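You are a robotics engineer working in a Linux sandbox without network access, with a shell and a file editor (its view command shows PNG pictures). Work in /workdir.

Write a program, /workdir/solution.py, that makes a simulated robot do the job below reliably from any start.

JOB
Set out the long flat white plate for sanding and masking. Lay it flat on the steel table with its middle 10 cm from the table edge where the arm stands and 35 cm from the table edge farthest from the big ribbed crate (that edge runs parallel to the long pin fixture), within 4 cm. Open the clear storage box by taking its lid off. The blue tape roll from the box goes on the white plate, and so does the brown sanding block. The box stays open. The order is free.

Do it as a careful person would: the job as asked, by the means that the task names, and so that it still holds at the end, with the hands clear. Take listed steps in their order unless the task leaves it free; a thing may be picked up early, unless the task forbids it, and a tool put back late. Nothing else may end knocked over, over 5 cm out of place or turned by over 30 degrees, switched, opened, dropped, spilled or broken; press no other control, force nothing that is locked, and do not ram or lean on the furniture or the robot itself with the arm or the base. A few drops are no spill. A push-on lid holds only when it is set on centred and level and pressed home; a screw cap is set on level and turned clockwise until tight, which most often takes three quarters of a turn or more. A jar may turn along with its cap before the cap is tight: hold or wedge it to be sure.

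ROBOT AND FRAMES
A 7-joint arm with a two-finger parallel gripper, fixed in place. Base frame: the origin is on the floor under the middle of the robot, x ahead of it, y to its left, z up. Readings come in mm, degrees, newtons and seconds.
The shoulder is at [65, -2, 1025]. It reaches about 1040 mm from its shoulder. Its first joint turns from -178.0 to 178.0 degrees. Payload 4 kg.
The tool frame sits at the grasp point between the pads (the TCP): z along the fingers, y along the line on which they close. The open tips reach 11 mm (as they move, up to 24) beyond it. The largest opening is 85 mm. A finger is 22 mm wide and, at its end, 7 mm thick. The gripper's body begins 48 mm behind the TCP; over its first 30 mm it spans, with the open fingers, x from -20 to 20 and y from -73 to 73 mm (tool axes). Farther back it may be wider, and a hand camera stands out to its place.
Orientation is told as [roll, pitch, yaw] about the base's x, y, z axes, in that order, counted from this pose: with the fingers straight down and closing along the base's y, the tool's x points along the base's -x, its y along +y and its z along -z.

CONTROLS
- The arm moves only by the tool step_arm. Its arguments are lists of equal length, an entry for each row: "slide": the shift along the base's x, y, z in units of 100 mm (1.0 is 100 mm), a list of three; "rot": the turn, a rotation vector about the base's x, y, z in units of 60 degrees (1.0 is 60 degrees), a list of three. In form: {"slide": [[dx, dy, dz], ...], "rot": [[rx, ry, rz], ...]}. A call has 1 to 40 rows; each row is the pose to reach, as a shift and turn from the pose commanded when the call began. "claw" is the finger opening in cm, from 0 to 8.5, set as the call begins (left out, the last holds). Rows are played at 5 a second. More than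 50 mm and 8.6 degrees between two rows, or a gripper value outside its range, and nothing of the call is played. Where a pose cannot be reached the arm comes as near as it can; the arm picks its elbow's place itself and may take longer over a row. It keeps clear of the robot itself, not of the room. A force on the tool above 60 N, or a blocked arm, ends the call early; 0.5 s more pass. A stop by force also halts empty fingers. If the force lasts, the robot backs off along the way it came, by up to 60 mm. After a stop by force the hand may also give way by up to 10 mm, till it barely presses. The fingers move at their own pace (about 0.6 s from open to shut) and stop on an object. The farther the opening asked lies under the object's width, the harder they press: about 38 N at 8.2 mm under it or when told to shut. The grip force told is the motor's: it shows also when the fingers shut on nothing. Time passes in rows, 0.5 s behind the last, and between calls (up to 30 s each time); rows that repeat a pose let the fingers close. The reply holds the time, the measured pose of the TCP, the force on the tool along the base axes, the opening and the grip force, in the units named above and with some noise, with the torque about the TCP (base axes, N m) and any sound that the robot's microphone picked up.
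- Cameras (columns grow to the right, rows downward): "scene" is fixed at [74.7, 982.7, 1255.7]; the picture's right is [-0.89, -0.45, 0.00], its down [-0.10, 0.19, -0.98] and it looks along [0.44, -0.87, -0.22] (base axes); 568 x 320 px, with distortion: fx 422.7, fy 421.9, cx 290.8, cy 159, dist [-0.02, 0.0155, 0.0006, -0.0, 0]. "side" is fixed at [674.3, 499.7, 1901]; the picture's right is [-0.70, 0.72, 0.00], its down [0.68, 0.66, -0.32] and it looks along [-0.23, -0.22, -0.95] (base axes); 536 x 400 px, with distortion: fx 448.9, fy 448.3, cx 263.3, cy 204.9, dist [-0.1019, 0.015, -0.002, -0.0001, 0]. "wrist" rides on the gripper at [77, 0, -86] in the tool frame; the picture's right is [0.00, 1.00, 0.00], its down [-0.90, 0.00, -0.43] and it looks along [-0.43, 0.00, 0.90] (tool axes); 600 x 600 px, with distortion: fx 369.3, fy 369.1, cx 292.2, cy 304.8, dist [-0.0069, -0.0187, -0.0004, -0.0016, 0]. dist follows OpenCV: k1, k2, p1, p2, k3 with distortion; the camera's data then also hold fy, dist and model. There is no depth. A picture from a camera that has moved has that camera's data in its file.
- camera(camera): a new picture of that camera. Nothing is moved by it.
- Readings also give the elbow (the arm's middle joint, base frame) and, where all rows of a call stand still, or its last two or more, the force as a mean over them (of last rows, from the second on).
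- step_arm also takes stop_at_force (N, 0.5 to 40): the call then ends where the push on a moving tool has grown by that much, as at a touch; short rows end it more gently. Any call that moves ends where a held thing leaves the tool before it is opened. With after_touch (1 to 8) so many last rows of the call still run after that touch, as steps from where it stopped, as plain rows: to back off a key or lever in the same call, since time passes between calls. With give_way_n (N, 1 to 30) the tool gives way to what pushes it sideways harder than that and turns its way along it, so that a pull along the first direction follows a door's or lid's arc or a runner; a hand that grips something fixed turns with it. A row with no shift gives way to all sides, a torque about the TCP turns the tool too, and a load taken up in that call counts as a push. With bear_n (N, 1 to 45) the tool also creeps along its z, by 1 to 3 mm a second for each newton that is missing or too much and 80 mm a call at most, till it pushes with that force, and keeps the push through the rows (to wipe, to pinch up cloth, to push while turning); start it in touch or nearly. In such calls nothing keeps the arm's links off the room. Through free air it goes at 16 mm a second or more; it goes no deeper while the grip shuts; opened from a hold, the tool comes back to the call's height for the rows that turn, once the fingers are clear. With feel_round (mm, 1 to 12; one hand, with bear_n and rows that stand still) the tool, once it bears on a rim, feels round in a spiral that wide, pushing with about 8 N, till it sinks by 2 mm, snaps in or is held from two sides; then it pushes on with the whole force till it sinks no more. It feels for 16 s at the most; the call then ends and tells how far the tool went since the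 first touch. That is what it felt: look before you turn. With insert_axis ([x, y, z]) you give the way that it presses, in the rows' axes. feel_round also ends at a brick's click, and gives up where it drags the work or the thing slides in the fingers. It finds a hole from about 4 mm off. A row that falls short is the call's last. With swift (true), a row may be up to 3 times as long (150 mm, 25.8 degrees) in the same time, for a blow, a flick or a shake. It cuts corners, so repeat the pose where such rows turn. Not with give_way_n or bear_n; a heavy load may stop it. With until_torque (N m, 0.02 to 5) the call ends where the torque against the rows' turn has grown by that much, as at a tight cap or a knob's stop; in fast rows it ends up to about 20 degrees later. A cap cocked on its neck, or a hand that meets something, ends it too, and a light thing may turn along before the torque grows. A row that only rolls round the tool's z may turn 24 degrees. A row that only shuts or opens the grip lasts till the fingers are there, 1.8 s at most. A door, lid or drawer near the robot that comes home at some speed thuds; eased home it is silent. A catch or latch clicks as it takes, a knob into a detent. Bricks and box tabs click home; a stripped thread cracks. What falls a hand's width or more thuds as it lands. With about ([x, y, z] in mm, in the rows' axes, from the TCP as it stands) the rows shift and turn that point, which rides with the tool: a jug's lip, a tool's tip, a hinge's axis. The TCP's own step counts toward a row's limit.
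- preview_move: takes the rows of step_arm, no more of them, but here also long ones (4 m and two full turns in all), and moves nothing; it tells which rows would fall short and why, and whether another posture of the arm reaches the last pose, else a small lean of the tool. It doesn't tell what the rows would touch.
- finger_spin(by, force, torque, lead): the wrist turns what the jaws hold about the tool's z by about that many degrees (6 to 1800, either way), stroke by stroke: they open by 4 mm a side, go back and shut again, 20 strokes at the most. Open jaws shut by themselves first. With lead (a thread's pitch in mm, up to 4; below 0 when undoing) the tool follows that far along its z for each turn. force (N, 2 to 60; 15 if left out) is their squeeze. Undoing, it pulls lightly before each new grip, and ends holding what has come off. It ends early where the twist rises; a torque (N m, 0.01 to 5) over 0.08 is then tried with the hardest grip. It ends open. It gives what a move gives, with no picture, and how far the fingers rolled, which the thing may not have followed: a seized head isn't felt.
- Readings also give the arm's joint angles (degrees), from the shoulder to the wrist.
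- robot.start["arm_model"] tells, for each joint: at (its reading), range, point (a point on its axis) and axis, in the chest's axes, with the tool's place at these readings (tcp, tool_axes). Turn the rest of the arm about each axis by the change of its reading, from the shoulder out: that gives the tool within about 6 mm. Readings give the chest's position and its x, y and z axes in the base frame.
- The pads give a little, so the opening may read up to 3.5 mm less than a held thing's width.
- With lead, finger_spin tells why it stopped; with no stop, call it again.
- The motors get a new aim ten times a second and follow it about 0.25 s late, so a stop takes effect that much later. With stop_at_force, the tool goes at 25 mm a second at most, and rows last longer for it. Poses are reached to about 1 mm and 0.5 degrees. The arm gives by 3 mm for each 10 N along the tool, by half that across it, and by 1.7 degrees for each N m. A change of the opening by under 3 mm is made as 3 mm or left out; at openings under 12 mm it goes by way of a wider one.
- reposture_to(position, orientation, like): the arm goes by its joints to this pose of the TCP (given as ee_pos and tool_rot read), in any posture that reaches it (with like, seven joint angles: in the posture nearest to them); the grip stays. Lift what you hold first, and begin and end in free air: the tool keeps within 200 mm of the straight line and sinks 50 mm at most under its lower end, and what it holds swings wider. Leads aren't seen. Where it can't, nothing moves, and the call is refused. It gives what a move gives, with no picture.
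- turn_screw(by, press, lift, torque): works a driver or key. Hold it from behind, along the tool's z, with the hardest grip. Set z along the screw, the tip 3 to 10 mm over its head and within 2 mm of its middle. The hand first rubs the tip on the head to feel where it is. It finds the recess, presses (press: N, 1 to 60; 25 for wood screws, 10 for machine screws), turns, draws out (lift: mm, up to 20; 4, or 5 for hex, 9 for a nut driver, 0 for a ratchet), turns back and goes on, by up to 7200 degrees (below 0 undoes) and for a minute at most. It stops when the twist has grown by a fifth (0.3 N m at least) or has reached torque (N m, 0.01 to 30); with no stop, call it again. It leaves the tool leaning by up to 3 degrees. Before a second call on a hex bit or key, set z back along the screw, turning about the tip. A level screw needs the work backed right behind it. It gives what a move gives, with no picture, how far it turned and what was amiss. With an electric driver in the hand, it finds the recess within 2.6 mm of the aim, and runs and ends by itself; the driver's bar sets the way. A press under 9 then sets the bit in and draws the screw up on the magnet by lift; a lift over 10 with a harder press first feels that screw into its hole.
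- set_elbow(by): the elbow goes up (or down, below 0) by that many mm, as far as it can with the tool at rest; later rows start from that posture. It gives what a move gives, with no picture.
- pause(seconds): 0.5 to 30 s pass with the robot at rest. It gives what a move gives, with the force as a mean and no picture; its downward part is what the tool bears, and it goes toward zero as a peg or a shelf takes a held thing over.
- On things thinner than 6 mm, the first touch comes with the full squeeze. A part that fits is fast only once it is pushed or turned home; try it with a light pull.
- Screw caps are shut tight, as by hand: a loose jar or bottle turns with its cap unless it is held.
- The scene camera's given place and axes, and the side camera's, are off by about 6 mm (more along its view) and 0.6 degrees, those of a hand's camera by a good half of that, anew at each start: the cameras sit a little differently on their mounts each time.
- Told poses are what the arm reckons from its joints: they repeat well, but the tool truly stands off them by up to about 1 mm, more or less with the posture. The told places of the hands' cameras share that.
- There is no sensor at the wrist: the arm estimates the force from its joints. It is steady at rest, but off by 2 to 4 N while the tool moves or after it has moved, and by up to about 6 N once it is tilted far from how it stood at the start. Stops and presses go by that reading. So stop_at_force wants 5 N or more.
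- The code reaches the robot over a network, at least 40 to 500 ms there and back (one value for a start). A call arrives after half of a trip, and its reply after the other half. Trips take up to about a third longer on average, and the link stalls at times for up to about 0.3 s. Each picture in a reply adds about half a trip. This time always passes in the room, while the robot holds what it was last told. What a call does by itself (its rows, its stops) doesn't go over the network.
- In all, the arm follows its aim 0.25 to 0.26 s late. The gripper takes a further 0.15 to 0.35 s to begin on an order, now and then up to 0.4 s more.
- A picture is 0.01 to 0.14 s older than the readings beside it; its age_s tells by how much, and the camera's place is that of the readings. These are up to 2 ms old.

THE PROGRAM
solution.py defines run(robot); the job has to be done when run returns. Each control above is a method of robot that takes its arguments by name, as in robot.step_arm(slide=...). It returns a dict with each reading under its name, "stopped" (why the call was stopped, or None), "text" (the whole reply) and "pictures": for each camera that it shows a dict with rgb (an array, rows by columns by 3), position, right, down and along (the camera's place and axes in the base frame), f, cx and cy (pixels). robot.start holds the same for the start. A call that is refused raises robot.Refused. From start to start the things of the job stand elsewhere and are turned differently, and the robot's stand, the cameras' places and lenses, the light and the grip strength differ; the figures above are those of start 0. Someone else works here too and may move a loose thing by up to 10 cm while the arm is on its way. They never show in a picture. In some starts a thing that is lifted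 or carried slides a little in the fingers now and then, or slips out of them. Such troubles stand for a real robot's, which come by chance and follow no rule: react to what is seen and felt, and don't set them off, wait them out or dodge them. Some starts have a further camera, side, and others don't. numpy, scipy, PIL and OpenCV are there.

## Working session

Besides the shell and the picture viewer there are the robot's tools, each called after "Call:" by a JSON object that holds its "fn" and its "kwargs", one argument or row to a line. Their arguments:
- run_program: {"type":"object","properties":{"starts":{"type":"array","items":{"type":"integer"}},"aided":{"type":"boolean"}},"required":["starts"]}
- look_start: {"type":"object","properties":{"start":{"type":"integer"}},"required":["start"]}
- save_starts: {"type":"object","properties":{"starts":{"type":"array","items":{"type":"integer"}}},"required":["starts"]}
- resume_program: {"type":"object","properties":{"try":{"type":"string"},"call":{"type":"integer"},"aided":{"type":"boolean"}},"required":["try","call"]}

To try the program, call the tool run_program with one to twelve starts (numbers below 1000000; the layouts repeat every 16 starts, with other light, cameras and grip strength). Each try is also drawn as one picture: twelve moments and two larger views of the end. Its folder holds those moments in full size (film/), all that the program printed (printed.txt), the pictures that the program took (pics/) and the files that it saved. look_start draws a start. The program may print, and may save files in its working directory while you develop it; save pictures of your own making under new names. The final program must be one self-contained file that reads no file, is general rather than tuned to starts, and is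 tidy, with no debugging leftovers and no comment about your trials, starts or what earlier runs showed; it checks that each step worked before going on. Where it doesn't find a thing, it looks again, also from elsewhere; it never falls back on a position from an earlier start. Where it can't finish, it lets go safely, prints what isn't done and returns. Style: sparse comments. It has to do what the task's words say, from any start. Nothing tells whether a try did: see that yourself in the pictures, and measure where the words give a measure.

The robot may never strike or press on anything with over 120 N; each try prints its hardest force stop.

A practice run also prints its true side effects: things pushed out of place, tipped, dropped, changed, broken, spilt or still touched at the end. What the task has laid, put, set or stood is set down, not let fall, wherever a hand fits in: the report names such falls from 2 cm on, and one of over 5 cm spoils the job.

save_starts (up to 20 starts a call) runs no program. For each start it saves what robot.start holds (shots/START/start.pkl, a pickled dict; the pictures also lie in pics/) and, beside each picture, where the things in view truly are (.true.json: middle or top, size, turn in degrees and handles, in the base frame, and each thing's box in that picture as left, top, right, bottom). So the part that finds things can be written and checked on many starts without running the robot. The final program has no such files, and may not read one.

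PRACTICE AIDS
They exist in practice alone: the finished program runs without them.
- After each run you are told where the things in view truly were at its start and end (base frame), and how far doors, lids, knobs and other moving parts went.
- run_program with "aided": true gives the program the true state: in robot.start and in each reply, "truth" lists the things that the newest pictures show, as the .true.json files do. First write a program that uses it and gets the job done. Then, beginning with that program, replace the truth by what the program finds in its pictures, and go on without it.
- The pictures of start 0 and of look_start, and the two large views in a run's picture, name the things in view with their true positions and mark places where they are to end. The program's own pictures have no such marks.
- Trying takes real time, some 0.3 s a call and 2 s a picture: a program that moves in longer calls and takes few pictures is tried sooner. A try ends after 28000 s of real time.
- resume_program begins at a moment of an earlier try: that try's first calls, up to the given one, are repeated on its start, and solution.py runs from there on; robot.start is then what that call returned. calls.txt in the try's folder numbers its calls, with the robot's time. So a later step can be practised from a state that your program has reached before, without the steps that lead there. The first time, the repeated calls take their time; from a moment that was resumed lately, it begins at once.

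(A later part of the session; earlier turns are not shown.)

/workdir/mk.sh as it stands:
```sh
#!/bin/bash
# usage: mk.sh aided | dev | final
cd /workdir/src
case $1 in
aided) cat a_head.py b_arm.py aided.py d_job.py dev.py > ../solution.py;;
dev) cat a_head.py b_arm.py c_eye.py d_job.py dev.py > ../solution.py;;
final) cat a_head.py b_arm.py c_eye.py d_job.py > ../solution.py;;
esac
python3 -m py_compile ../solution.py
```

```bash
cd /workdir && sed -n 850,1278p solution.py
```

```text
            aside = np.r_[direction(azimuth(aim.xy) + 90) * distance / 4, 0]
            views += self.eye.look(*(viewpoint(aim.centre + side * aside, distance + 60) for side in (-1, 1)))
            found = find(size, views, near, floor=floor) or find(size, views[1:], near, floor=floor)
        for places in (SURVEY, WIDER_SURVEY):
            if not found:
                views = self.eye.look(*(polar_pose(*place) for place in places))
                found = find(size, views) or find(size, views, near)
        if not found:
            raise Trouble(f'the {NAMES[size]} was not found')
        return self.note(found)

    # Room

    def others(self, *sizes):
        return [thing for size, thing in self.things.items() if size not in (TABLE, *sizes)]

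    def hand_room(self, pose, opening, *sizes):
        """The least room beside or under the hand, among all things but those named."""
        points, room = pose[:3] + hand_points(opening) @ rotation(pose).T, np.inf
        for thing in self.others(*sizes):
            beside = thing.distance(points)
            if thing.size in (BOX, DISH):
                beside = np.abs(beside) - 5
            room = min(room, np.maximum(beside, points[:, 2] - thing.height(points)).min())
        return room

    @property
    def goal(self):
        return self.things[TABLE].world([GOAL[0], -GOAL[1]])

    def plate_spot(self):
        """At the goal, clear of other things, and as nearly along the table's edge as room allows."""
        table = self.things[TABLE]
        shifts = np.array([(0, 0)] + [direction(angle) * size for angle in range(0, 360, 30) for size in (7, 14)])
        others = self.others(PLATE, *(size for size in (TAPE, BLOCK) if self.on_plate(self.things.get(size))))
        options = []
        for turn in range(-90, 90, 5):
            spots = Thing(self.goal + shifts, TABLE_Z + PLATE[2], table.angle + 90 + turn, PLATE)
            room = np.min([spots.gap(other) for other in others], axis=0)
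            cost = 10 * np.maximum(0, 18 - room) + 1.5 * np.linalg.norm(shifts, axis=1) + abs(turn)
            best = cost.argmin()
            if room[best] > 4:
                options.append((cost[best], replace(spots, xy=spots.xy[best])))
        if not options:
            raise Trouble('there is no room for the plate')
        options.sort(key=lambda option: option[0])
        if self.lid_grip or self.things[LID].top < LID_TOP - 10:
            return options[0][1]
        grip, chosen, lowest = self.choose_lid_grip(self.things[LID]), None, np.inf
        for cost, spot in options:
            if cost < lowest:
                cost += np.interp(self.lid_spot(spot, grip)[1], (-5, 4, 22), (500, 72, 0))
                if cost < lowest:
                    chosen, lowest = spot, cost
        return chosen

    def table_room(self, places, others):
        """The room that a thing would have on the table, at each of many places."""
        table = self.things[TABLE]
        depth, along = table.local(places.xy).T
        deep, long = map(places.extent, table.axes)
        overhang = np.interp(along / long, (-2.5, -0.78, -0.38, 0), (125, 10, 2, -100))
        return np.min([depth - deep / 2 - 40, TABLE[0] - depth - deep, overhang, TABLE[1] + along - long,
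                       *(places.gap(other) for other in others)], axis=0)

    def lid_spot(self, plate, grip):
        """The roomiest place on the bare table where the hand can lay the lid, and how much room it has."""
        table, box = self.things[TABLE], self.things[BOX]
        places = table.world(list(product(range(130, 460, 10), range(-800, -120, 10))))
        others = [plate] + self.others(PLATE, LID)
        options = []
        for turn in range(0, 61, 10):
            heading = table.angle + turn
            lids = Thing(places, TABLE_Z + LID[2], heading + 90, LID)
            hands = Thing(lids.world([grip.along, LID[1] / 2 + 25]), 0, heading, (50, 40, 0))
            room = np.min([self.table_room(lids, others), lids.gap(box) - 18,
                           *(hands.gap(other) - min(98, 1.5 * (other.top - TABLE_Z - 6)) for other in others)], axis=0)
            worth = np.minimum(room, 45) - 0.1 * turn - 0.02 * box.distance(places)
            options += [(worth[i], room[i], replace(lids, xy=places[i])) for i in np.flatnonzero(room > -5)]
        for _, room, spot in sorted(options, key=lambda option: -option[0]):
            poses = [grip.hinged(*near_edge(spot), tilt) for tilt in (0, PITCH)]
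            if all(map(reachable, poses + [shifted(poses[1], UP * 160)])):
                return spot, room
        return None, -5

    def spot_on_plate(self, size):
        """A place on the plate that leaves its middle free, the tape to the left and the block to the right."""
        plate = self.things[PLATE]
        angle = facing(plate.angle, 90)
        spots = [Thing(plate.xy + direction(angle) * side * along, plate.top + size[2], angle, size)
                 for side in ((1, -1) if size == TAPE else (-1, 1)) for along in (size[0] / 2 + 20, 150, 20)]
        return max(spots, key=lambda spot: min(20, *(spot.gap(other) for other in self.others(PLATE, size))))

    def on_plate(self, thing):
        plate = self.things[PLATE]
        return bool(thing) and plate.distance(thing.xy) < -15 and abs(thing.bottom - plate.top) < 14

    # Carrying the plate, the tape and the block

    def grasp(self, thing, spot):
        """The best way to take a thing and set it on a spot: across its middle, or the roll by its wall."""
        bearing = azimuth(thing.xy)
        turns = range(0, 360, 15) if thing.round else (0, 180)
        there = azimuth(spot.xy) if thing.round else facing(spot.angle, azimuth(spot.xy) + 20)
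        height = 0 if thing.size == PLATE else 0.4 * thing.size[2]
        pinches = [(0, OPEN, thing.size[1])] + [(side * 31, 40, 14) for side in (-1, 1) if thing.round]
        options = []
        for (aside, opening, width), turn, lean in product(pinches, turns, range(-30, 41, 2)):
            take, put = (over(place.xy + direction(heading + 90) * aside, place.bottom + height, heading, lean, opening)
                         for place, heading in ((thing, thing.angle + turn), (spot, there)))
            grasp = Grasp(tilted(take, thing), put, opening, width)
            options.append((abs(lean) + abs(grasp.take[3] - bearing - 10) / 6 + 2 * abs(aside), grasp))
        beneath = [size for size in (PLATE, LID) if self.bears(size, thing)]
        best, lowest = None, np.inf
        for cost, grasp in sorted(options, key=lambda option: option[0]):
            poses = grasp.take, drawn_back(grasp.take, HOVER)
            higher = shifted(grasp.take, UP * 80), shifted(grasp.put, UP * 80)
            if cost < lowest and all(map(reachable, (*poses, grasp.put, *higher))):
                room = min(16, *(self.hand_room(pose, grasp.opening, thing.size, *beneath) for pose in poses))
                if room > -3 and cost + 4 * (16 - room) < lowest:
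                    best, lowest = grasp, cost + 4 * (16 - room)
        if best is None:
            raise Crowded(f'the hand cannot get at the {NAMES[thing.size]}')
        return best

    def bears(self, size, thing):
        base = self.things[size]
        return base.distance(thing.xy) < 0 and base.top < thing.top

    def over_corner(self, take, put):
        """The pose square to the lid's corner, from which both halves of the plate leave the lid together."""
        lid = self.things[LID]
        signs = np.sign(lid.local(put))
        heading = facing(lid.angle - 45 * signs.prod(), (take[3] + put[3]) / 2)
        return np.r_[lid.world(signs * (np.divide(LID[:2], 2) - 8)), take[2], heading, take[4:]]

    def carrying_path(self, thing, spot, take, put):
        """Poses that keep the load a little above whatever is under it, ending just above the spot."""
        goals = [self.over_corner(take, put), put] if thing.size == PLATE and self.bears(LID, thing) else [put]
        poses = take[None]
        for goal in goals:
            way = goal - poses[-1]
            count = int(max(np.linalg.norm(way[:2]) / 20, abs(way[3]) / 4)) + 2
            poses = np.vstack([poses, np.linspace(poses[-1], goal, count)[1:]])
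        steps = np.arange(len(poses))
        shares = steps / steps[-1]
        others = [other for other in self.others(thing.size) if thing.size != PLATE or not self.on_plate(other)]
        floors = np.where(steps, spot.bottom, max(spot.bottom, thing.bottom))
        for other, (outline, above) in product(others, ((thing.size, 0), HAND_OUTLINE)):
            gaps = np.array([Thing(pose[:2], 0, pose[3], outline).gap(other) for pose in poses])
            margins = np.minimum(max(gaps[0], 0) + 6 * steps, max(gaps[-1], 0) + 6 * steps[::-1]) - 2
            floors = np.maximum(floors, np.where(gaps < np.minimum(margins, 22), other.peak - above, 0))
        bottoms = np.max(floors - 22 * np.abs(np.subtract.outer(steps, steps)), axis=1) + LIFT
        poses[:, 2] = bottoms + (thing.peak - thing.top) * (1 - shares) + put[2] - spot.bottom
        return [*(raised(pose, pose[2]) for pose in poses), shifted(put, UP * LIFT)]

    def close_in(self, thing, spot):
        """Hover over a thing until it is seen right under the fingers."""
        for _ in range(4):
            seen = find(thing.size, self.eye.look(drawn_back(self.grasp(thing, spot).take, HOVER)), thing)
            if not seen:
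                break
            seen, shift = self.note(seen), np.linalg.norm(seen.centre - thing.centre)
            if shift < 7:
                if not thing.tilt and not seen.tilt and thing.round:
                    seen.angle = thing.angle
                return seen
            thing = seen
        raise Trouble(f'the {NAMES[thing.size]} is no longer where it was')

    def transfer(self, thing, spot):
        arm, name = self.arm, NAMES[thing.size]
        try:
            thing = self.close_in(thing, spot)
            take, put, opening, width = self.grasp(thing, spot)
        except Crowded:
            return self.push_free(self.things[thing.size], 45)
        if abs(arm.opening - opening) > 3:
            arm.grip(opening)
        arm.approach(drawn_back(take, thing.size[2] * 0.6 + 16))
        touched = arm.feel(drawn_back(take, -6 if thing.size == PLATE else 0))
        height = (arm.pose - take)[:3] @ thing.frame[:, 2]
        if height > (3.5 if thing.size == PLATE else 6):
            raise Trouble(f'a finger landed on something beside the {name}')
        if thing.size == PLATE:  # the tips grow longer as they close
            growth = tip_length(PLATE[1]) - tip_length(OPEN)
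            arm.move(drawn_back(arm.pose, growth - 0.3 if touched else 6))
        seen = find(thing.size, self.eye.look(), thing, searches=0)
        if not seen or np.linalg.norm(seen.xy - thing.xy) > 12:
            raise Trouble(f'the {name} is no longer where it was')
        self.set_down.discard(thing.size)
        self.held = thing
        arm.grip(0)
        if abs(arm.opening - width) > 6:
            raise Trouble(f'the {name} is not between the fingers')
        arm.move(drawn_back(arm.pose, 15 if thing.size == PLATE else 30), step=10)
        path = self.carrying_path(thing, spot, arm.pose, put)
        arm.move(raised(arm.pose, path[0][2]), step=14)
        arm.follow(path[1:], step=30 if thing.size == PLATE else 42)
        if not arm.feel(shifted(put, UP * -14)) or arm.pose[2] > put[2] + 16 or abs(arm.opening - width) > 6:
            raise Trouble(f'the {name} did not come to rest in its place')
        arm.grip(opening)
        self.held = None
        self.note(spot)
        self.set_down.add(thing.size)
        arm.move(shifted(drawn_back(arm.pose, 20), UP * 25), step=15)
        if opening < OPEN:
            arm.grip(OPEN)

    # The lid

    def choose_lid_grip(self, lid, least=PITCH):
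        """The flattest grip within reach: mid-edge, or on a leaning lid as near to there as the hand has room."""
        edge, heading = near_edge(lid)
        downhill = np.degrees(np.arcsin(lid.frame[:2, 2] @ direction(heading)))
        leaning = lid.tilt > LEANING
        places = sorted(range(-160, 161, 20), key=abs) if leaning else [0]
        for along, side, hook in product(places, (1, -1), np.arange(max(least - downhill, 6), 53 - downhill, 2)):
            grip = LidGrip(hook, side, along, 10 * leaning)
            deep, *arc = (tilted(pose, lid) for pose in (grip.under(edge, heading, grip.reach),
                                                         *grip.opening_arc(edge, heading)))
            poses = deep, drawn_back(deep, 30), *arc, shifted(arc[-1], UP * 40)
            if (0 < grip.wide < OPEN and all(map(reachable, poses)) and
                    (not leaning or deep[2] > TABLE_Z + 70 and self.hand_room(deep, grip.wide, LID) > 4)):
                return grip
        raise Crowded('the hand cannot get at the lid')

    def hook_lid(self, lid, grip):
        """Put one finger under the lid's near edge. Returns the edge as it was felt."""
        arm = self.arm
        edge, heading = near_edge(lid)
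        entry, deep = (tilted(grip.under(edge, heading, reach), lid) for reach in (4, grip.reach + 4))
        arm.reposture(raised(drawn_back(entry, HOVER), arm.clear_z + 110))
        seen = fit(lid, self.eye.look(), 3)
        if np.linalg.norm(seen.xy - lid.xy) > 22:
            raise Trouble('the lid is no longer where it was')
        arm.move(shifted(drawn_back(entry, HOVER), UP * 40), claw=grip.wide / 10)
        arm.approach(drawn_back(entry, HOVER))
        if arm.feel(entry, 8) and np.linalg.norm((arm.pose - entry)[:3]) > 6:
            raise Trouble('a finger did not get under the lid')
        if arm.feel(deep, 5):
            reach = max(6, 4 + (arm.pose - entry)[:3] @ (deep - entry)[:3] / grip.reach)
            return edge + np.r_[direction(heading) * min(reach - grip.reach, 4), 0]
        return edge

    def lift_lid(self, lid, grip):
        """Pinch the lid's near edge, swing it up about its far edge, and lay it on the table."""
        arm = self.arm
        spot, _ = self.lid_spot(self.things[PLATE], grip)
        if spot is None:
            raise Trouble('there is no room for the lid')
        heading = near_edge(lid)[1]
        arc = [tilted(pose, lid) for pose in grip.opening_arc(self.hook_lid(lid, grip), heading)]
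        arm.move(arc[0], step=4)
        self.held, self.lid_grip = lid, grip
        arm.grip(0)
        arm.play(arc[1:])
        if abs(arm.opening - LID[2]) > 5:
            raise Trouble('the lid is not between the fingers')
        down = grip.hinged(*near_edge(spot), PITCH)
        down = shifted(down, np.r_[direction(near_edge(spot)[1]) * -15, 0])
        high = down[2] + BOX[2] + 35
        free = at_height(shifted(arm.pose, np.r_[direction(heading) * 4, 0]), max(arm.pose[2] + 39, high - 15))
        back = np.r_[free[:2] - direction(heading) * 60, high, facing(heading + 90 * grip.side, down[3], 360), down[4:]]
        arm.follow([free, back], step=14)
        arm.move(at_height(down, high), step=45)
        arm.move(shifted(down, UP * 30))
        arm.feel(down)
        self.lay_lid()
        self.note(spot)
        self.stand_off()

    def lay_lid(self):
        """Let the lid's near edge down on the lower finger, then draw the finger out."""
        arm = self.arm
        ahead = np.r_[direction(arm.pose[3] - 90 * self.lid_grip.side), 0]
        arc = self.lid_grip.laying_arc(arm.pose)
        arm.grip(45)
        if not arm.play(arc, stop_at_force=10):
            arm.feel(shifted(arm.pose, UP * -28), 5)
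        self.held = None
        arm.move(shifted(arm.pose, ahead * -(self.lid_grip.reach + 19) + UP * 1.5), step=4)
        arm.move(shifted(arm.pose, ahead * -15 + UP * 80))

    # Pushing what has fallen

    def pushing_poses(self, thing, shift, along):
        """Where the closed fingertips begin and end a push on a thing's side, or None if they have no room."""
        way, aim = shift / np.linalg.norm(shift), thing.world([along, 0])
        reach = thing.size[0] / 2 if thing.round else 0.5 / np.max(np.abs(thing.axes @ way) / thing.size[:2])
        contact, start = aim - way * reach, aim - way * (reach + 28)
        floor = max([TABLE_Z] + [other.height(contact) for other in self.others(thing.size)
                                 if other.distance([start, contact]).min() < 14])
        z = max(thing.height(contact) - 14, floor + 2.5)
        for lean, turn in product(range(0, 41, 8), (0, 90, -90)):
            first, last = (over(xy, z, azimuth(start) + turn, lean, 0) for xy in (start, contact - way * 11 + shift))
            if (z < thing.height(contact) - 2 and all(map(reachable, (first, last, shifted(first, UP * 80)))) and
                    min(self.hand_room(pose, 0, thing.size) for pose in (first, (first + last) / 2, last)) > 2):
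                return first, last
        return None

    def push(self, thing, shifts):
        """Push a thing by the first of some shifts that the hand has room for."""
        arm = self.arm
        places = (0, 80, -80, 130, -130) if thing.size == PLATE else (0,)
        poses = next(filter(None, (self.pushing_poses(thing, *push) for push in product(shifts, places))), None)
        if not poses:
            raise Trouble(f'the hand cannot get at the {NAMES[thing.size]}')
        arm.move(raised(arm.pose, arm.clear_z))
        arm.grip(0)
        arm.travel(poses[0])
        self.set_down.discard(thing.size)
        arm.move(poses[1], step=5, stop_at_force=12)
        stroke = (arm.pose - poses[0])[:3]
        self.note(thing.moved(stroke))
        arm.move(shifted(arm.pose, UP * 40 - stroke * 0.1))
        self.stand_off()

    def push_free(self, thing, wanted):
        """Push a thing the shortest way to where it has the wanted room all round."""
        if self.things[BOX].distance(thing.xy) < 0 and thing.bottom < TABLE_Z + BOX[2] - 10:
            raise Trouble(f'the hand cannot get at the {NAMES[thing.size]} in the box')
        part, turns = thing, range(0, 360, 15)
        if thing.size == PLATE:  # only its middle needs room
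            part, turns = replace(thing, size=(60, *PLATE[1:])), (90, -90)
        shifts = np.array([direction(thing.angle + turn) * length for length in range(20, 240, 20) for turn in turns])
        now, halfway, room = (self.table_room(replace(part, xy=thing.xy + shifts * share), self.others(thing.size))
                              for share in (0, 0.5, 1))
        order = np.argsort(0.05 * np.linalg.norm(shifts, axis=1) - np.minimum(room, wanted))
        self.push(thing, [shifts[i] for i in order if room[i] > now[i] + 5 and halfway[i] > min(now[i], 0) - 5])

    # The steps: each looks first, and returns True if it finds nothing to do

    def lay_plate(self):
        plate = self.seek(PLATE, 330)
        if np.linalg.norm(plate.xy - self.goal) < 24 and plate.peak < TABLE_Z + PLATE[2] + 5:
            if PLATE in self.set_down or self.on_plate(self.things.get(TAPE)):
                self.note(replace(plate, top=TABLE_Z + PLATE[2]))
                return True
        return self.transfer(plate, self.plate_spot())

    def open_box(self):
        lid = self.seek(LID, 400)
        if lid.peak < TABLE_Z + 70:
            return lid.gap(self.things[PLATE]) > 0 or self.push_free(lid, 15)
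        if not lid.tilt and abs(lid.top - LID_TOP) < 6:
            lid = self.note(replace(lid, top=LID_TOP))
            if not self.lid_grip:
                self.note(box_under(lid))
        edge, heading = near_edge(lid)
        overhang = self.things[BOX].distance(edge)
        if lid.tilt > LEANING or overhang > 3:
            try:
                return self.lift_lid(lid, self.choose_lid_grip(lid))
            except Crowded:
                if self.things[BOX].distance(lid.xy) > 40:  # it leans against the outside of the box
                    return True
                raise
        if overhang < 5 - GAP:
            return self.lift_lid(lid, self.choose_lid_grip(lid, 50))
        return self.push(lid, [direction(heading) * (GAP + 5 + overhang)])

    def put_on_plate(self, size):
        thing = self.seek(size, 280)
        if size in self.set_down and self.on_plate(thing):
            return True
        return self.transfer(thing, self.spot_on_plate(size))

    # Keeping order

    def stand_off(self):
        """Open the hand, high up and in the arm's usual posture."""
        self.arm.move(raised(self.arm.pose, self.arm.clear_z + 110), 40)
        self.arm.grip(OPEN)
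        self.arm.reposture(polar_pose(480, np.clip(azimuth(self.arm.pose), -10, 66), 1300, 24))

    def release(self):
        """Set down what is still held, and take note of where it has got to."""
        arm, thing = self.arm, self.held
        if not thing:
            return
        self.held = None
        thing.xy = arm.pose[:2] + (rotation(arm.pose)[:2, 2] * LID[1] / 1.6 if thing.size == LID else 0)
        arm.grip(0)
        if arm.opening > 6:
            with suppress(Trouble):
                arm.feel(at_height(arm.pose, TABLE_Z))
            if thing.size == LID:
                self.lay_lid()
            else:
                arm.grip(OPEN)

    def let_go(self):
        for stage in (self.release, lambda: self.arm.move(drawn_back(self.arm.pose, 45), step=10), self.stand_off):
            with suppress(Trouble):
                stage()

    def achieve(self, step):
        """Repeat a step until it finds nothing to do. Returns how many attempts that took, or None if it fails."""
        for attempt in range(ATTEMPTS):
            try:
                if step():
                    return attempt
            except Trouble as trouble:
                print(f'Interrupted: {trouble}')
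                self.let_go()
        return None

    def run(self):
        """Go through the steps until a whole round changes nothing. Returns the steps that are not done."""
        steps = {'laying the plate out': self.lay_plate, 'taking the lid off': self.open_box,
                 'putting the tape roll on the plate': lambda: self.put_on_plate(TAPE),
                 'putting the sanding block on the plate': lambda: self.put_on_plate(BLOCK)}
        if self.achieve(self.survey) is None:
            return list(steps)
        attempts = {}
        for _ in range(ROUNDS):
            for name, step in steps.items():
                attempts[name] = self.achieve(step)
                if attempts[name] is None and step == self.lay_plate:
                    return list(steps)
            if not any(attempts.values()):
                break
        return [name for name in steps if attempts[name] != 0]


def run(robot):
    undone = Job(robot).run()
    print('Not done: ' + '; '.join(undone) if undone else 'Done.')
```

```bash
cd /workdir && sed -i 's/if (0 < grip.wide < OPEN and all/if (grip.wide < OPEN and all/' src/d_job.py && ./mk.sh final && diff solution.py final_v5.py; cp solution.py final_v5.py; md5sum solution.py
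```

```text
1072c1072
<             if (grip.wide < OPEN and all(map(reachable, poses)) and
---
>             if (0 < grip.wide < OPEN and all(map(reachable, poses)) and
aa826674e4007e6da0e4270d7651a238  solution.py
```

Call:
{"fn": "run_program", "kwargs": {
  "starts": [560000,560001,560002,560003,560004,560005,560006,560007]
}}

```text
start 560000: the program ran to its end; ended at 262 s after 122 calls; force stops 0; side effects: none; picture: runs/072_start560000/film.png
truly, at the start (base frame, mm): flat white plate middle [620.0, 206.0, 1038.0], turned 180.0 degrees; bare table strip top [370.0, 245.0, 900.0], turned 180.0 degrees; clear storage box middle [642.0, 211.0, 963.0], turned -174.0 degrees; tape roll middle [651.0, 319.0, 990.0], turned 180.0 degrees; sanding block middle [360.0, 226.0, 933.0], turned 180.0 degrees; steel parts dish middle [360.0, 226.0, 921.0], turned 180.0 degrees; storage box lid middle [642.0, 211.0, 1026.0], turned -174.0 degrees; label roll middle [676.0, 130.0, 960.0], turned -174.0 degrees
truly, at the end (base frame, mm): flat white plate middle [342.0, 499.0, 903.0], turned -115.0 degrees; bare table strip top [370.0, 245.0, 900.0], turned 180.0 degrees; clear storage box middle [645.0, 210.0, 963.0], turned -174.0 degrees; tape roll middle [366.0, 550.0, 918.0], turned -175.0 degrees; sanding block middle [310.0, 430.0, 921.0], turned -115.0 degrees; steel parts dish middle [360.0, 226.0, 921.0], turned 180.0 degrees; sealed pack of bushes middle [633.0, 317.0, 941.0], turned -173.0 degrees; sealed pack of bushes middle [645.0, 211.0, 947.0], turned -174.0 degrees
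Done.

start 560001: the program ran to its end; ended at 251 s after 122 calls; force stops 0; side effects: none; picture: runs/072_start560001/film.png
truly, at the start (base frame, mm): flat white plate middle [620.0, 232.0, 1038.0], turned 180.0 degrees; bare table strip top [370.0, 295.0, 900.0], turned 180.0 degrees; clear storage box middle [642.0, 237.0, 963.0], turned -174.0 degrees; tape roll middle [651.0, 345.0, 990.0], turned 180.0 degrees; sanding block middle [360.0, 252.0, 933.0], turned 180.0 degrees; steel parts dish middle [360.0, 252.0, 921.0], turned 180.0 degrees; storage box lid middle [642.0, 237.0, 1026.0], turned -174.0 degrees; sealed pack of bushes middle [642.0, 237.0, 947.0], turned -174.0 degrees; label roll middle [676.0, 156.0, 960.0], turned -174.0 degrees; sealed pack of bushes middle [631.0, 344.0, 941.0], turned -174.0 degrees
truly, at the end (base frame, mm): flat white plate middle [340.0, 548.0, 903.0], turned -60.0 degrees; bare table strip top [370.0, 295.0, 900.0], turned 180.0 degrees; clear storage box middle [643.0, 237.0, 963.0], turned -174.0 degrees; tape roll middle [312.0, 597.0, 918.0], turned -169.0 degrees; sanding block middle [376.0, 482.0, 921.0], turned -60.0 degrees; steel parts dish middle [360.0, 252.0, 921.0], turned 180.0 degrees; sealed pack of bushes middle [631.0, 344.0, 941.0], turned -174.0 degrees; storage box lid middle [565.0, 650.0, 908.0], turned -170.0 degrees; sealed pack of bushes middle [643.0, 237.0, 947.0], turned -174.0 degrees
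Done.

start 560002: the program ran to its end; ended at 291 s after 122 calls; force stops 0; side effects: none; picture: runs/072_start560002/film.png
truly, at the start (base frame, mm): flat white plate middle [620.0, 282.0, 1038.0], turned 180.0 degrees; clear storage box middle [642.0, 287.0, 963.0], turned -174.0 degrees; tape roll middle [651.0, 395.0, 990.0], turned 180.0 degrees; sanding block middle [360.0, 302.0, 933.0], turned 180.0 degrees; steel parts dish middle [360.0, 302.0, 921.0], turned 180.0 degrees; storage box lid middle [642.0, 287.0, 1026.0], turned -174.0 degrees; sealed pack of bushes middle [642.0, 287.0, 947.0], turned -174.0 degrees
truly, at the end (base frame, mm): flat white plate middle [339.0, 558.0, 903.0], turned -55.0 degrees; bare table strip top [370.0, 295.0, 900.0], turned 180.0 degrees; clear storage box middle [643.0, 287.0, 963.0], turned -174.0 degrees; tape roll middle [306.0, 605.0, 918.0], turned -169.0 degrees; sanding block middle [383.0, 497.0, 921.0], turned -55.0 degrees; steel parts dish middle [360.0, 302.0, 921.0], turned 180.0 degrees; sealed pack of bushes middle [631.0, 394.0, 941.0], turned -174.0 degrees; sealed pack of bushes middle [643.0, 287.0, 947.0], turned -174.0 degrees; storage box lid middle [547.0, 703.0, 908.0], turned -160.0 degrees; label roll middle [676.0, 206.0, 961.0], turned -174.0 degrees
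Done.

start 560003: the program ran to its end; ended at 269 s after 122 calls; force stops 0; side effects: none; picture: runs/072_start560003/film.png
truly, at the start (base frame, mm): flat white plate middle [664.0, 180.0, 1038.0], turned 180.0 degrees; bare table strip top [370.0, 345.0, 900.0], turned 180.0 degrees; clear storage box middle [686.0, 185.0, 963.0], turned -174.0 degrees; tape roll middle [695.0, 293.0, 990.0], turned 180.0 degrees; sanding block middle [404.0, 200.0, 933.0], turned 180.0 degrees; steel parts dish middle [404.0, 200.0, 921.0], turned 180.0 degrees; storage box lid middle [686.0, 185.0, 1026.0], turned -174.0 degrees; sealed pack of bushes middle [686.0, 185.0, 947.0], turned -174.0 degrees; label roll middle [720.0, 104.0, 960.0], turned -174.0 degrees; sealed pack of bushes middle [675.0, 292.0, 941.0], turned -174.0 degrees
truly, at the end (base frame, mm): flat white plate middle [341.0, 597.0, 903.0], turned -90.0 degrees; bare table strip top [370.0, 345.0, 900.0], turned 180.0 degrees; clear storage box middle [688.0, 185.0, 963.0], turned -174.0 degrees; tape roll middle [341.0, 653.0, 918.0], turned -170.0 degrees; sanding block middle [341.0, 520.0, 921.0], turned -90.0 degrees; steel parts dish middle [404.0, 200.0, 921.0], turned 180.0 degrees; storage box lid middle [624.0, 617.0, 908.0], turned -170.0 degrees; sealed pack of bushes middle [676.0, 292.0, 941.0], turned -174.0 degrees
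Done.

start 560004: the program ran to its end; ended at 295 s after 122 calls; force stops 0; side effects: none; picture: runs/072_start560004/film.png
truly, at the start (base frame, mm): flat white plate middle [620.0, 55.0, 1038.0], turned -180.0 degrees; bare table strip top [370.0, 295.0, 900.0], turned 180.0 degrees; clear storage box middle [642.0, 60.0, 963.0], turned -174.0 degrees; tape roll middle [651.0, 169.0, 990.0], turned -180.0 degrees; sanding block middle [360.0, 75.0, 933.0], turned -180.0 degrees; steel parts dish middle [360.0, 75.0, 921.0], turned -180.0 degrees; storage box lid middle [642.0, 60.0, 1026.0], turned -174.0 degrees; sealed pack of bushes middle [642.0, 60.0, 947.0], turned -174.0 degrees; label roll middle [676.0, -21.0, 960.0], turned -174.0 degrees; sealed pack of bushes middle [630.0, 167.0, 941.0], turned -174.0 degrees
truly, at the end (base frame, mm): flat white plate middle [341.0, 546.0, 903.0], turned -90.0 degrees; bare table strip top [370.0, 295.0, 900.0], turned 180.0 degrees; clear storage box middle [644.0, 60.0, 963.0], turned -174.0 degrees; tape roll middle [341.0, 603.0, 918.0], turned -173.0 degrees; sanding block middle [341.0, 470.0, 921.0], turned -90.0 degrees; storage box lid middle [612.0, 496.0, 908.0], turned 180.0 degrees; steel parts dish middle [360.0, 75.0, 921.0], turned 180.0 degrees; sealed pack of bushes middle [631.0, 167.0, 941.0], turned -174.0 degrees
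Done.

start 560005: the program ran to its end; ended at 334 s after 164 calls; force stops 0; side effects: none; picture: runs/072_start560005/film.png
truly, at the start (base frame, mm): flat white plate middle [638.0, 130.0, 1038.0], turned 180.0 degrees; bare table strip top [420.0, 295.0, 900.0], turned 180.0 degrees; clear storage box middle [660.0, 135.0, 963.0], turned -174.0 degrees; tape roll middle [669.0, 243.0, 990.0], turned 180.0 degrees; sanding block middle [378.0, 150.0, 933.0], turned 180.0 degrees; steel parts dish middle [378.0, 150.0, 921.0], turned 180.0 degrees
truly, at the end (base frame, mm): flat white plate middle [388.0, 548.0, 903.0], turned -90.0 degrees; bare table strip top [420.0, 295.0, 900.0], turned 180.0 degrees; clear storage box middle [660.0, 135.0, 963.0], turned -174.0 degrees; tape roll middle [387.0, 605.0, 918.0], turned 180.0 degrees; sanding block middle [388.0, 473.0, 921.0], turned -89.0 degrees; steel parts dish middle [378.0, 150.0, 921.0], turned 180.0 degrees; sealed pack of bushes middle [649.0, 242.0, 941.0], turned -174.0 degrees; storage box lid middle [676.0, 579.0, 908.0], turned -169.0 degrees
Interrupted: stopped in row 7: the held thing left the tool; the commanded pose is now the measured one
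Interrupted: stopped in row 19: the held thing left the tool; the commanded pose is now the measured one
Done.

start 560006: the program ran to its end; ended at 267 s after 122 calls; force stops 0; side effects: none; picture: runs/072_start560006/film.png
truly, at the start (base frame, mm): flat white plate middle [620.0, 120.0, 1038.0], turned 180.0 degrees; bare table strip top [370.0, 245.0, 900.0], turned 180.0 degrees; clear storage box middle [642.0, 125.0, 963.0], turned -174.0 degrees; tape roll middle [651.0, 233.0, 990.0], turned 180.0 degrees; sanding block middle [360.0, 140.0, 933.0], turned 180.0 degrees; steel parts dish middle [360.0, 140.0, 921.0], turned 180.0 degrees; storage box lid middle [642.0, 125.0, 1026.0], turned -174.0 degrees; sealed pack of bushes middle [642.0, 125.0, 947.0], turned -174.0 degrees; label roll middle [676.0, 44.0, 960.0], turned -174.0 degrees; sealed pack of bushes middle [631.0, 232.0, 941.0], turned -174.0 degrees
truly, at the end (base frame, mm): flat white plate middle [342.0, 492.0, 903.0], turned -91.0 degrees; bare table strip top [370.0, 245.0, 900.0], turned 180.0 degrees; clear storage box middle [643.0, 125.0, 963.0], turned -174.0 degrees; tape roll middle [343.0, 547.0, 918.0], turned -173.0 degrees; sanding block middle [341.0, 413.0, 921.0], turned -91.0 degrees; steel parts dish middle [360.0, 140.0, 921.0], turned 180.0 degrees; sealed pack of bushes middle [631.0, 232.0, 941.0], turned -174.0 degrees; storage box lid middle [607.0, 564.0, 908.0], turned 180.0 degrees; sealed pack of bushes middle [643.0, 125.0, 947.0], turned -174.0 degrees
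Done.

start 560007: the program ran to its end; ended at 246 s after 122 calls; force stops 0; side effects: none; picture: runs/072_start560007/film.png
truly, at the start (base frame, mm): flat white plate middle [567.0, 180.0, 1038.0], turned 180.0 degrees; bare table strip top [370.0, 345.0, 900.0], turned 180.0 degrees; clear storage box middle [589.0, 185.0, 963.0], turned -174.0 degrees; tape roll middle [598.0, 293.0, 990.0], turned 180.0 degrees; sanding block middle [307.0, 200.0, 933.0], turned 180.0 degrees; steel parts dish middle [307.0, 200.0, 921.0], turned 180.0 degrees
truly, at the end (base frame, mm): flat white plate middle [343.0, 600.0, 903.0], turned -90.0 degrees; bare table strip top [370.0, 345.0, 900.0], turned 180.0 degrees; clear storage box middle [589.0, 185.0, 963.0], turned -174.0 degrees; tape roll middle [344.0, 657.0, 918.0], turned -174.0 degrees; sanding block middle [345.0, 526.0, 921.0], turned -90.0 degrees; steel parts dish middle [307.0, 200.0, 921.0], turned 180.0 degrees; sealed pack of bushes middle [578.0, 292.0, 941.0], turned -174.0 degrees; storage box lid middle [620.0, 634.0, 908.0], turned -170.0 degrees; sealed pack of bushes middle [590.0, 185.0, 947.0], turned -174.0 degrees
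Done.
```

Call:
{"fn": "run_program", "kwargs": {
  "starts": [560008,560009,560010,560011,560012,560013,560014,560015]
}}

```text
start 560008: the program ran to its end; ended at 300 s after 122 calls; force stops 0; side effects: none; picture: runs/073_start560008/film.png
truly, at the start (base frame, mm): flat white plate middle [670.0, 61.0, 1038.0], turned 180.0 degrees; bare table strip top [420.0, 295.0, 900.0], turned 180.0 degrees; clear storage box middle [692.0, 66.0, 963.0], turned -174.0 degrees; tape roll middle [701.0, 174.0, 990.0], turned 180.0 degrees; sanding block middle [410.0, 81.0, 933.0], turned 180.0 degrees; steel parts dish middle [410.0, 81.0, 921.0], turned 180.0 degrees
truly, at the end (base frame, mm): flat white plate middle [394.0, 554.0, 903.0], turned -90.0 degrees; bare table strip top [420.0, 295.0, 900.0], turned 180.0 degrees; clear storage box middle [693.0, 66.0, 963.0], turned -174.0 degrees; tape roll middle [395.0, 613.0, 918.0], turned -175.0 degrees; sanding block middle [397.0, 480.0, 921.0], turned -90.0 degrees; storage box lid middle [712.0, 507.0, 908.0], turned -180.0 degrees; steel parts dish middle [410.0, 81.0, 921.0], turned -180.0 degrees; sealed pack of bushes middle [682.0, 172.0, 941.0], turned -174.0 degrees
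Done.

start 560009: the program ran to its end; ended at 272 s after 122 calls; force stops 0; side effects: none; picture: runs/073_start560009/film.png
truly, at the start (base frame, mm): flat white plate middle [620.0, 255.0, 1038.0], turned 180.0 degrees; bare table strip top [370.0, 345.0, 900.0], turned 180.0 degrees; clear storage box middle [642.0, 260.0, 963.0], turned -174.0 degrees; tape roll middle [651.0, 368.0, 990.0], turned 180.0 degrees; sanding block middle [360.0, 275.0, 933.0], turned 180.0 degrees; steel parts dish middle [360.0, 275.0, 921.0], turned 180.0 degrees; storage box lid middle [642.0, 260.0, 1026.0], turned -174.0 degrees; sealed pack of bushes middle [642.0, 260.0, 947.0], turned -174.0 degrees; sealed pack of bushes middle [631.0, 367.0, 941.0], turned -174.0 degrees; label roll middle [676.0, 179.0, 960.0], turned -174.0 degrees
truly, at the end (base frame, mm): flat white plate middle [336.0, 600.0, 903.0], turned -90.0 degrees; bare table strip top [370.0, 345.0, 900.0], turned 180.0 degrees; clear storage box middle [643.0, 260.0, 963.0], turned -174.0 degrees; tape roll middle [336.0, 657.0, 918.0], turned -169.0 degrees; sanding block middle [337.0, 523.0, 921.0], turned -90.0 degrees; steel parts dish middle [360.0, 275.0, 921.0], turned 180.0 degrees; sealed pack of bushes middle [631.0, 367.0, 941.0], turned -174.0 degrees; storage box lid middle [583.0, 696.0, 908.0], turned -161.0 degrees; sealed pack of bushes middle [643.0, 260.0, 947.0], turned -174.0 degrees
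Done.

start 560010: the program ran to its end; ended at 271 s after 122 calls; force stops 0; side effects: none; picture: runs/073_start560010/film.png
truly, at the start (base frame, mm): flat white plate middle [738.0, 130.0, 1038.0], turned 180.0 degrees; bare table strip top [420.0, 295.0, 900.0], turned 180.0 degrees; clear storage box middle [760.0, 135.0, 963.0], turned -174.0 degrees; tape roll middle [769.0, 243.0, 990.0], turned 180.0 degrees; sanding block middle [478.0, 150.0, 933.0], turned 180.0 degrees; steel parts dish middle [478.0, 150.0, 921.0], turned 180.0 degrees
truly, at the end (base frame, mm): flat white plate middle [390.0, 550.0, 903.0], turned -90.0 degrees; bare table strip top [420.0, 295.0, 900.0], turned 180.0 degrees; clear storage box middle [761.0, 135.0, 963.0], turned -174.0 degrees; tape roll middle [388.0, 606.0, 918.0], turned -176.0 degrees; sanding block middle [389.0, 476.0, 921.0], turned -89.0 degrees; steel parts dish middle [478.0, 150.0, 921.0], turned 180.0 degrees; storage box lid middle [646.0, 566.0, 908.0], turned 179.0 degrees
Done.

start 560011: the program ran to its end; ended at 252 s after 122 calls; force stops 0; side effects: none; picture: runs/073_start560011/film.png
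truly, at the start (base frame, mm): flat white plate middle [671.0, 80.0, 1038.0], turned 180.0 degrees; bare table strip top [370.0, 245.0, 900.0], turned 180.0 degrees; clear storage box middle [693.0, 85.0, 963.0], turned -174.0 degrees; tape roll middle [702.0, 193.0, 990.0], turned 180.0 degrees; sanding block middle [411.0, 100.0, 933.0], turned 180.0 degrees; steel parts dish middle [411.0, 100.0, 921.0], turned 180.0 degrees
truly, at the end (base frame, mm): flat white plate middle [342.0, 497.0, 903.0], turned -90.0 degrees; bare table strip top [370.0, 245.0, 900.0], turned 180.0 degrees; clear storage box middle [694.0, 85.0, 963.0], turned -174.0 degrees; tape roll middle [342.0, 554.0, 918.0], turned -173.0 degrees; sanding block middle [341.0, 421.0, 921.0], turned -89.0 degrees; steel parts dish middle [411.0, 100.0, 921.0], turned 180.0 degrees; storage box lid middle [607.0, 519.0, 908.0], turned -180.0 degrees; sealed pack of bushes middle [682.0, 192.0, 941.0], turned -174.0 degrees
Done.

start 560012: the program ran to its end; ended at 244 s after 122 calls; force stops 0; side effects: none; picture: runs/073_start560012/film.png
truly, at the start (base frame, mm): flat white plate middle [620.0, 215.0, 1038.0], turned 180.0 degrees; bare table strip top [370.0, 345.0, 900.0], turned 180.0 degrees; clear storage box middle [642.0, 220.0, 963.0], turned -174.0 degrees; tape roll middle [651.0, 328.0, 990.0], turned 180.0 degrees; sanding block middle [360.0, 235.0, 933.0], turned 180.0 degrees; steel parts dish middle [360.0, 235.0, 921.0], turned 180.0 degrees
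truly, at the end (base frame, mm): flat white plate middle [341.0, 597.0, 903.0], turned -90.0 degrees; bare table strip top [370.0, 345.0, 900.0], turned 180.0 degrees; clear storage box middle [642.0, 220.0, 963.0], turned -174.0 degrees; tape roll middle [343.0, 653.0, 918.0], turned -169.0 degrees; sanding block middle [341.0, 521.0, 921.0], turned -90.0 degrees; steel parts dish middle [360.0, 235.0, 921.0], turned -180.0 degrees; sealed pack of bushes middle [631.0, 327.0, 941.0], turned -174.0 degrees; storage box lid middle [594.0, 670.0, 908.0], turned -160.0 degrees; sealed pack of bushes middle [643.0, 220.0, 947.0], turned -174.0 degrees
Done.

start 560013: the program ran to its end; ended at 249 s after 122 calls; force stops 0; side effects: none; picture: runs/073_start560013/film.png
truly, at the start (base frame, mm): flat white plate middle [620.0, 189.0, 1038.0], turned -180.0 degrees; bare table strip top [370.0, 295.0, 900.0], turned 180.0 degrees; clear storage box middle [642.0, 194.0, 963.0], turned -174.0 degrees; tape roll middle [651.0, 303.0, 990.0], turned -180.0 degrees; sanding block middle [360.0, 209.0, 933.0], turned -180.0 degrees; steel parts dish middle [360.0, 209.0, 921.0], turned -180.0 degrees; storage box lid middle [642.0, 194.0, 1026.0], turned -174.0 degrees; sealed pack of bushes middle [642.0, 194.0, 947.0], turned -174.0 degrees
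truly, at the end (base frame, mm): flat white plate middle [343.0, 548.0, 903.0], turned -90.0 degrees; bare table strip top [370.0, 295.0, 900.0], turned 180.0 degrees; clear storage box middle [643.0, 194.0, 963.0], turned -174.0 degrees; tape roll middle [344.0, 605.0, 918.0], turned -172.0 degrees; sanding block middle [344.0, 472.0, 921.0], turned -91.0 degrees; steel parts dish middle [360.0, 209.0, 921.0], turned -180.0 degrees; sealed pack of bushes middle [631.0, 301.0, 941.0], turned -174.0 degrees; storage box lid middle [626.0, 633.0, 908.0], turned -169.0 degrees; sealed pack of bushes middle [643.0, 194.0, 947.0], turned -174.0 degrees
Done.

start 560014: the program ran to its end; ended at 306 s after 143 calls; force stops 0; side effects: none; picture: runs/073_start560014/film.png
truly, at the start (base frame, mm): flat white plate middle [620.0, 47.0, 1038.0], turned 180.0 degrees; bare table strip top [370.0, 245.0, 900.0], turned 180.0 degrees; clear storage box middle [642.0, 52.0, 963.0], turned -174.0 degrees; tape roll middle [651.0, 160.0, 990.0], turned 180.0 degrees; sanding block middle [360.0, 67.0, 933.0], turned 180.0 degrees; steel parts dish middle [360.0, 67.0, 921.0], turned 180.0 degrees
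truly, at the end (base frame, mm): flat white plate middle [341.0, 500.0, 903.0], turned -90.0 degrees; bare table strip top [370.0, 245.0, 900.0], turned 180.0 degrees; clear storage box middle [644.0, 52.0, 963.0], turned -174.0 degrees; tape roll middle [341.0, 558.0, 918.0], turned -174.0 degrees; sanding block middle [341.0, 424.0, 921.0], turned -91.0 degrees; storage box lid middle [604.0, 488.0, 908.0], turned 180.0 degrees; steel parts dish middle [360.0, 67.0, 921.0], turned 180.0 degrees; sealed pack of bushes middle [631.0, 159.0, 941.0], turned -174.0 degrees
Interrupted: stopped in row 25: the held thing left the tool; the commanded pose is now the measured one
Done.

start 560015: the program ran to its end; ended at 254 s after 122 calls; force stops 0; side effects: none; picture: runs/073_start560015/film.png
truly, at the start (base frame, mm): flat white plate middle [620.0, 194.0, 1038.0], turned 180.0 degrees; bare table strip top [370.0, 245.0, 900.0], turned 180.0 degrees; clear storage box middle [642.0, 199.0, 963.0], turned -174.0 degrees; tape roll middle [651.0, 307.0, 990.0], turned 180.0 degrees; sanding block middle [360.0, 214.0, 933.0], turned 180.0 degrees; steel parts dish middle [360.0, 214.0, 921.0], turned 180.0 degrees; storage box lid middle [642.0, 199.0, 1026.0], turned -174.0 degrees; sealed pack of bushes middle [631.0, 306.0, 941.0], turned -174.0 degrees
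truly, at the end (base frame, mm): flat white plate middle [344.0, 502.0, 903.0], turned -115.0 degrees; bare table strip top [370.0, 245.0, 900.0], turned 180.0 degrees; clear storage box middle [643.0, 199.0, 963.0], turned -174.0 degrees; tape roll middle [370.0, 554.0, 918.0], turned -177.0 degrees; sanding block middle [315.0, 435.0, 921.0], turned -114.0 degrees; steel parts dish middle [360.0, 214.0, 921.0], turned -180.0 degrees; sealed pack of bushes middle [631.0, 306.0, 941.0], turned -174.0 degrees; sealed pack of bushes middle [643.0, 199.0, 947.0], turned -174.0 degrees
Done.
```

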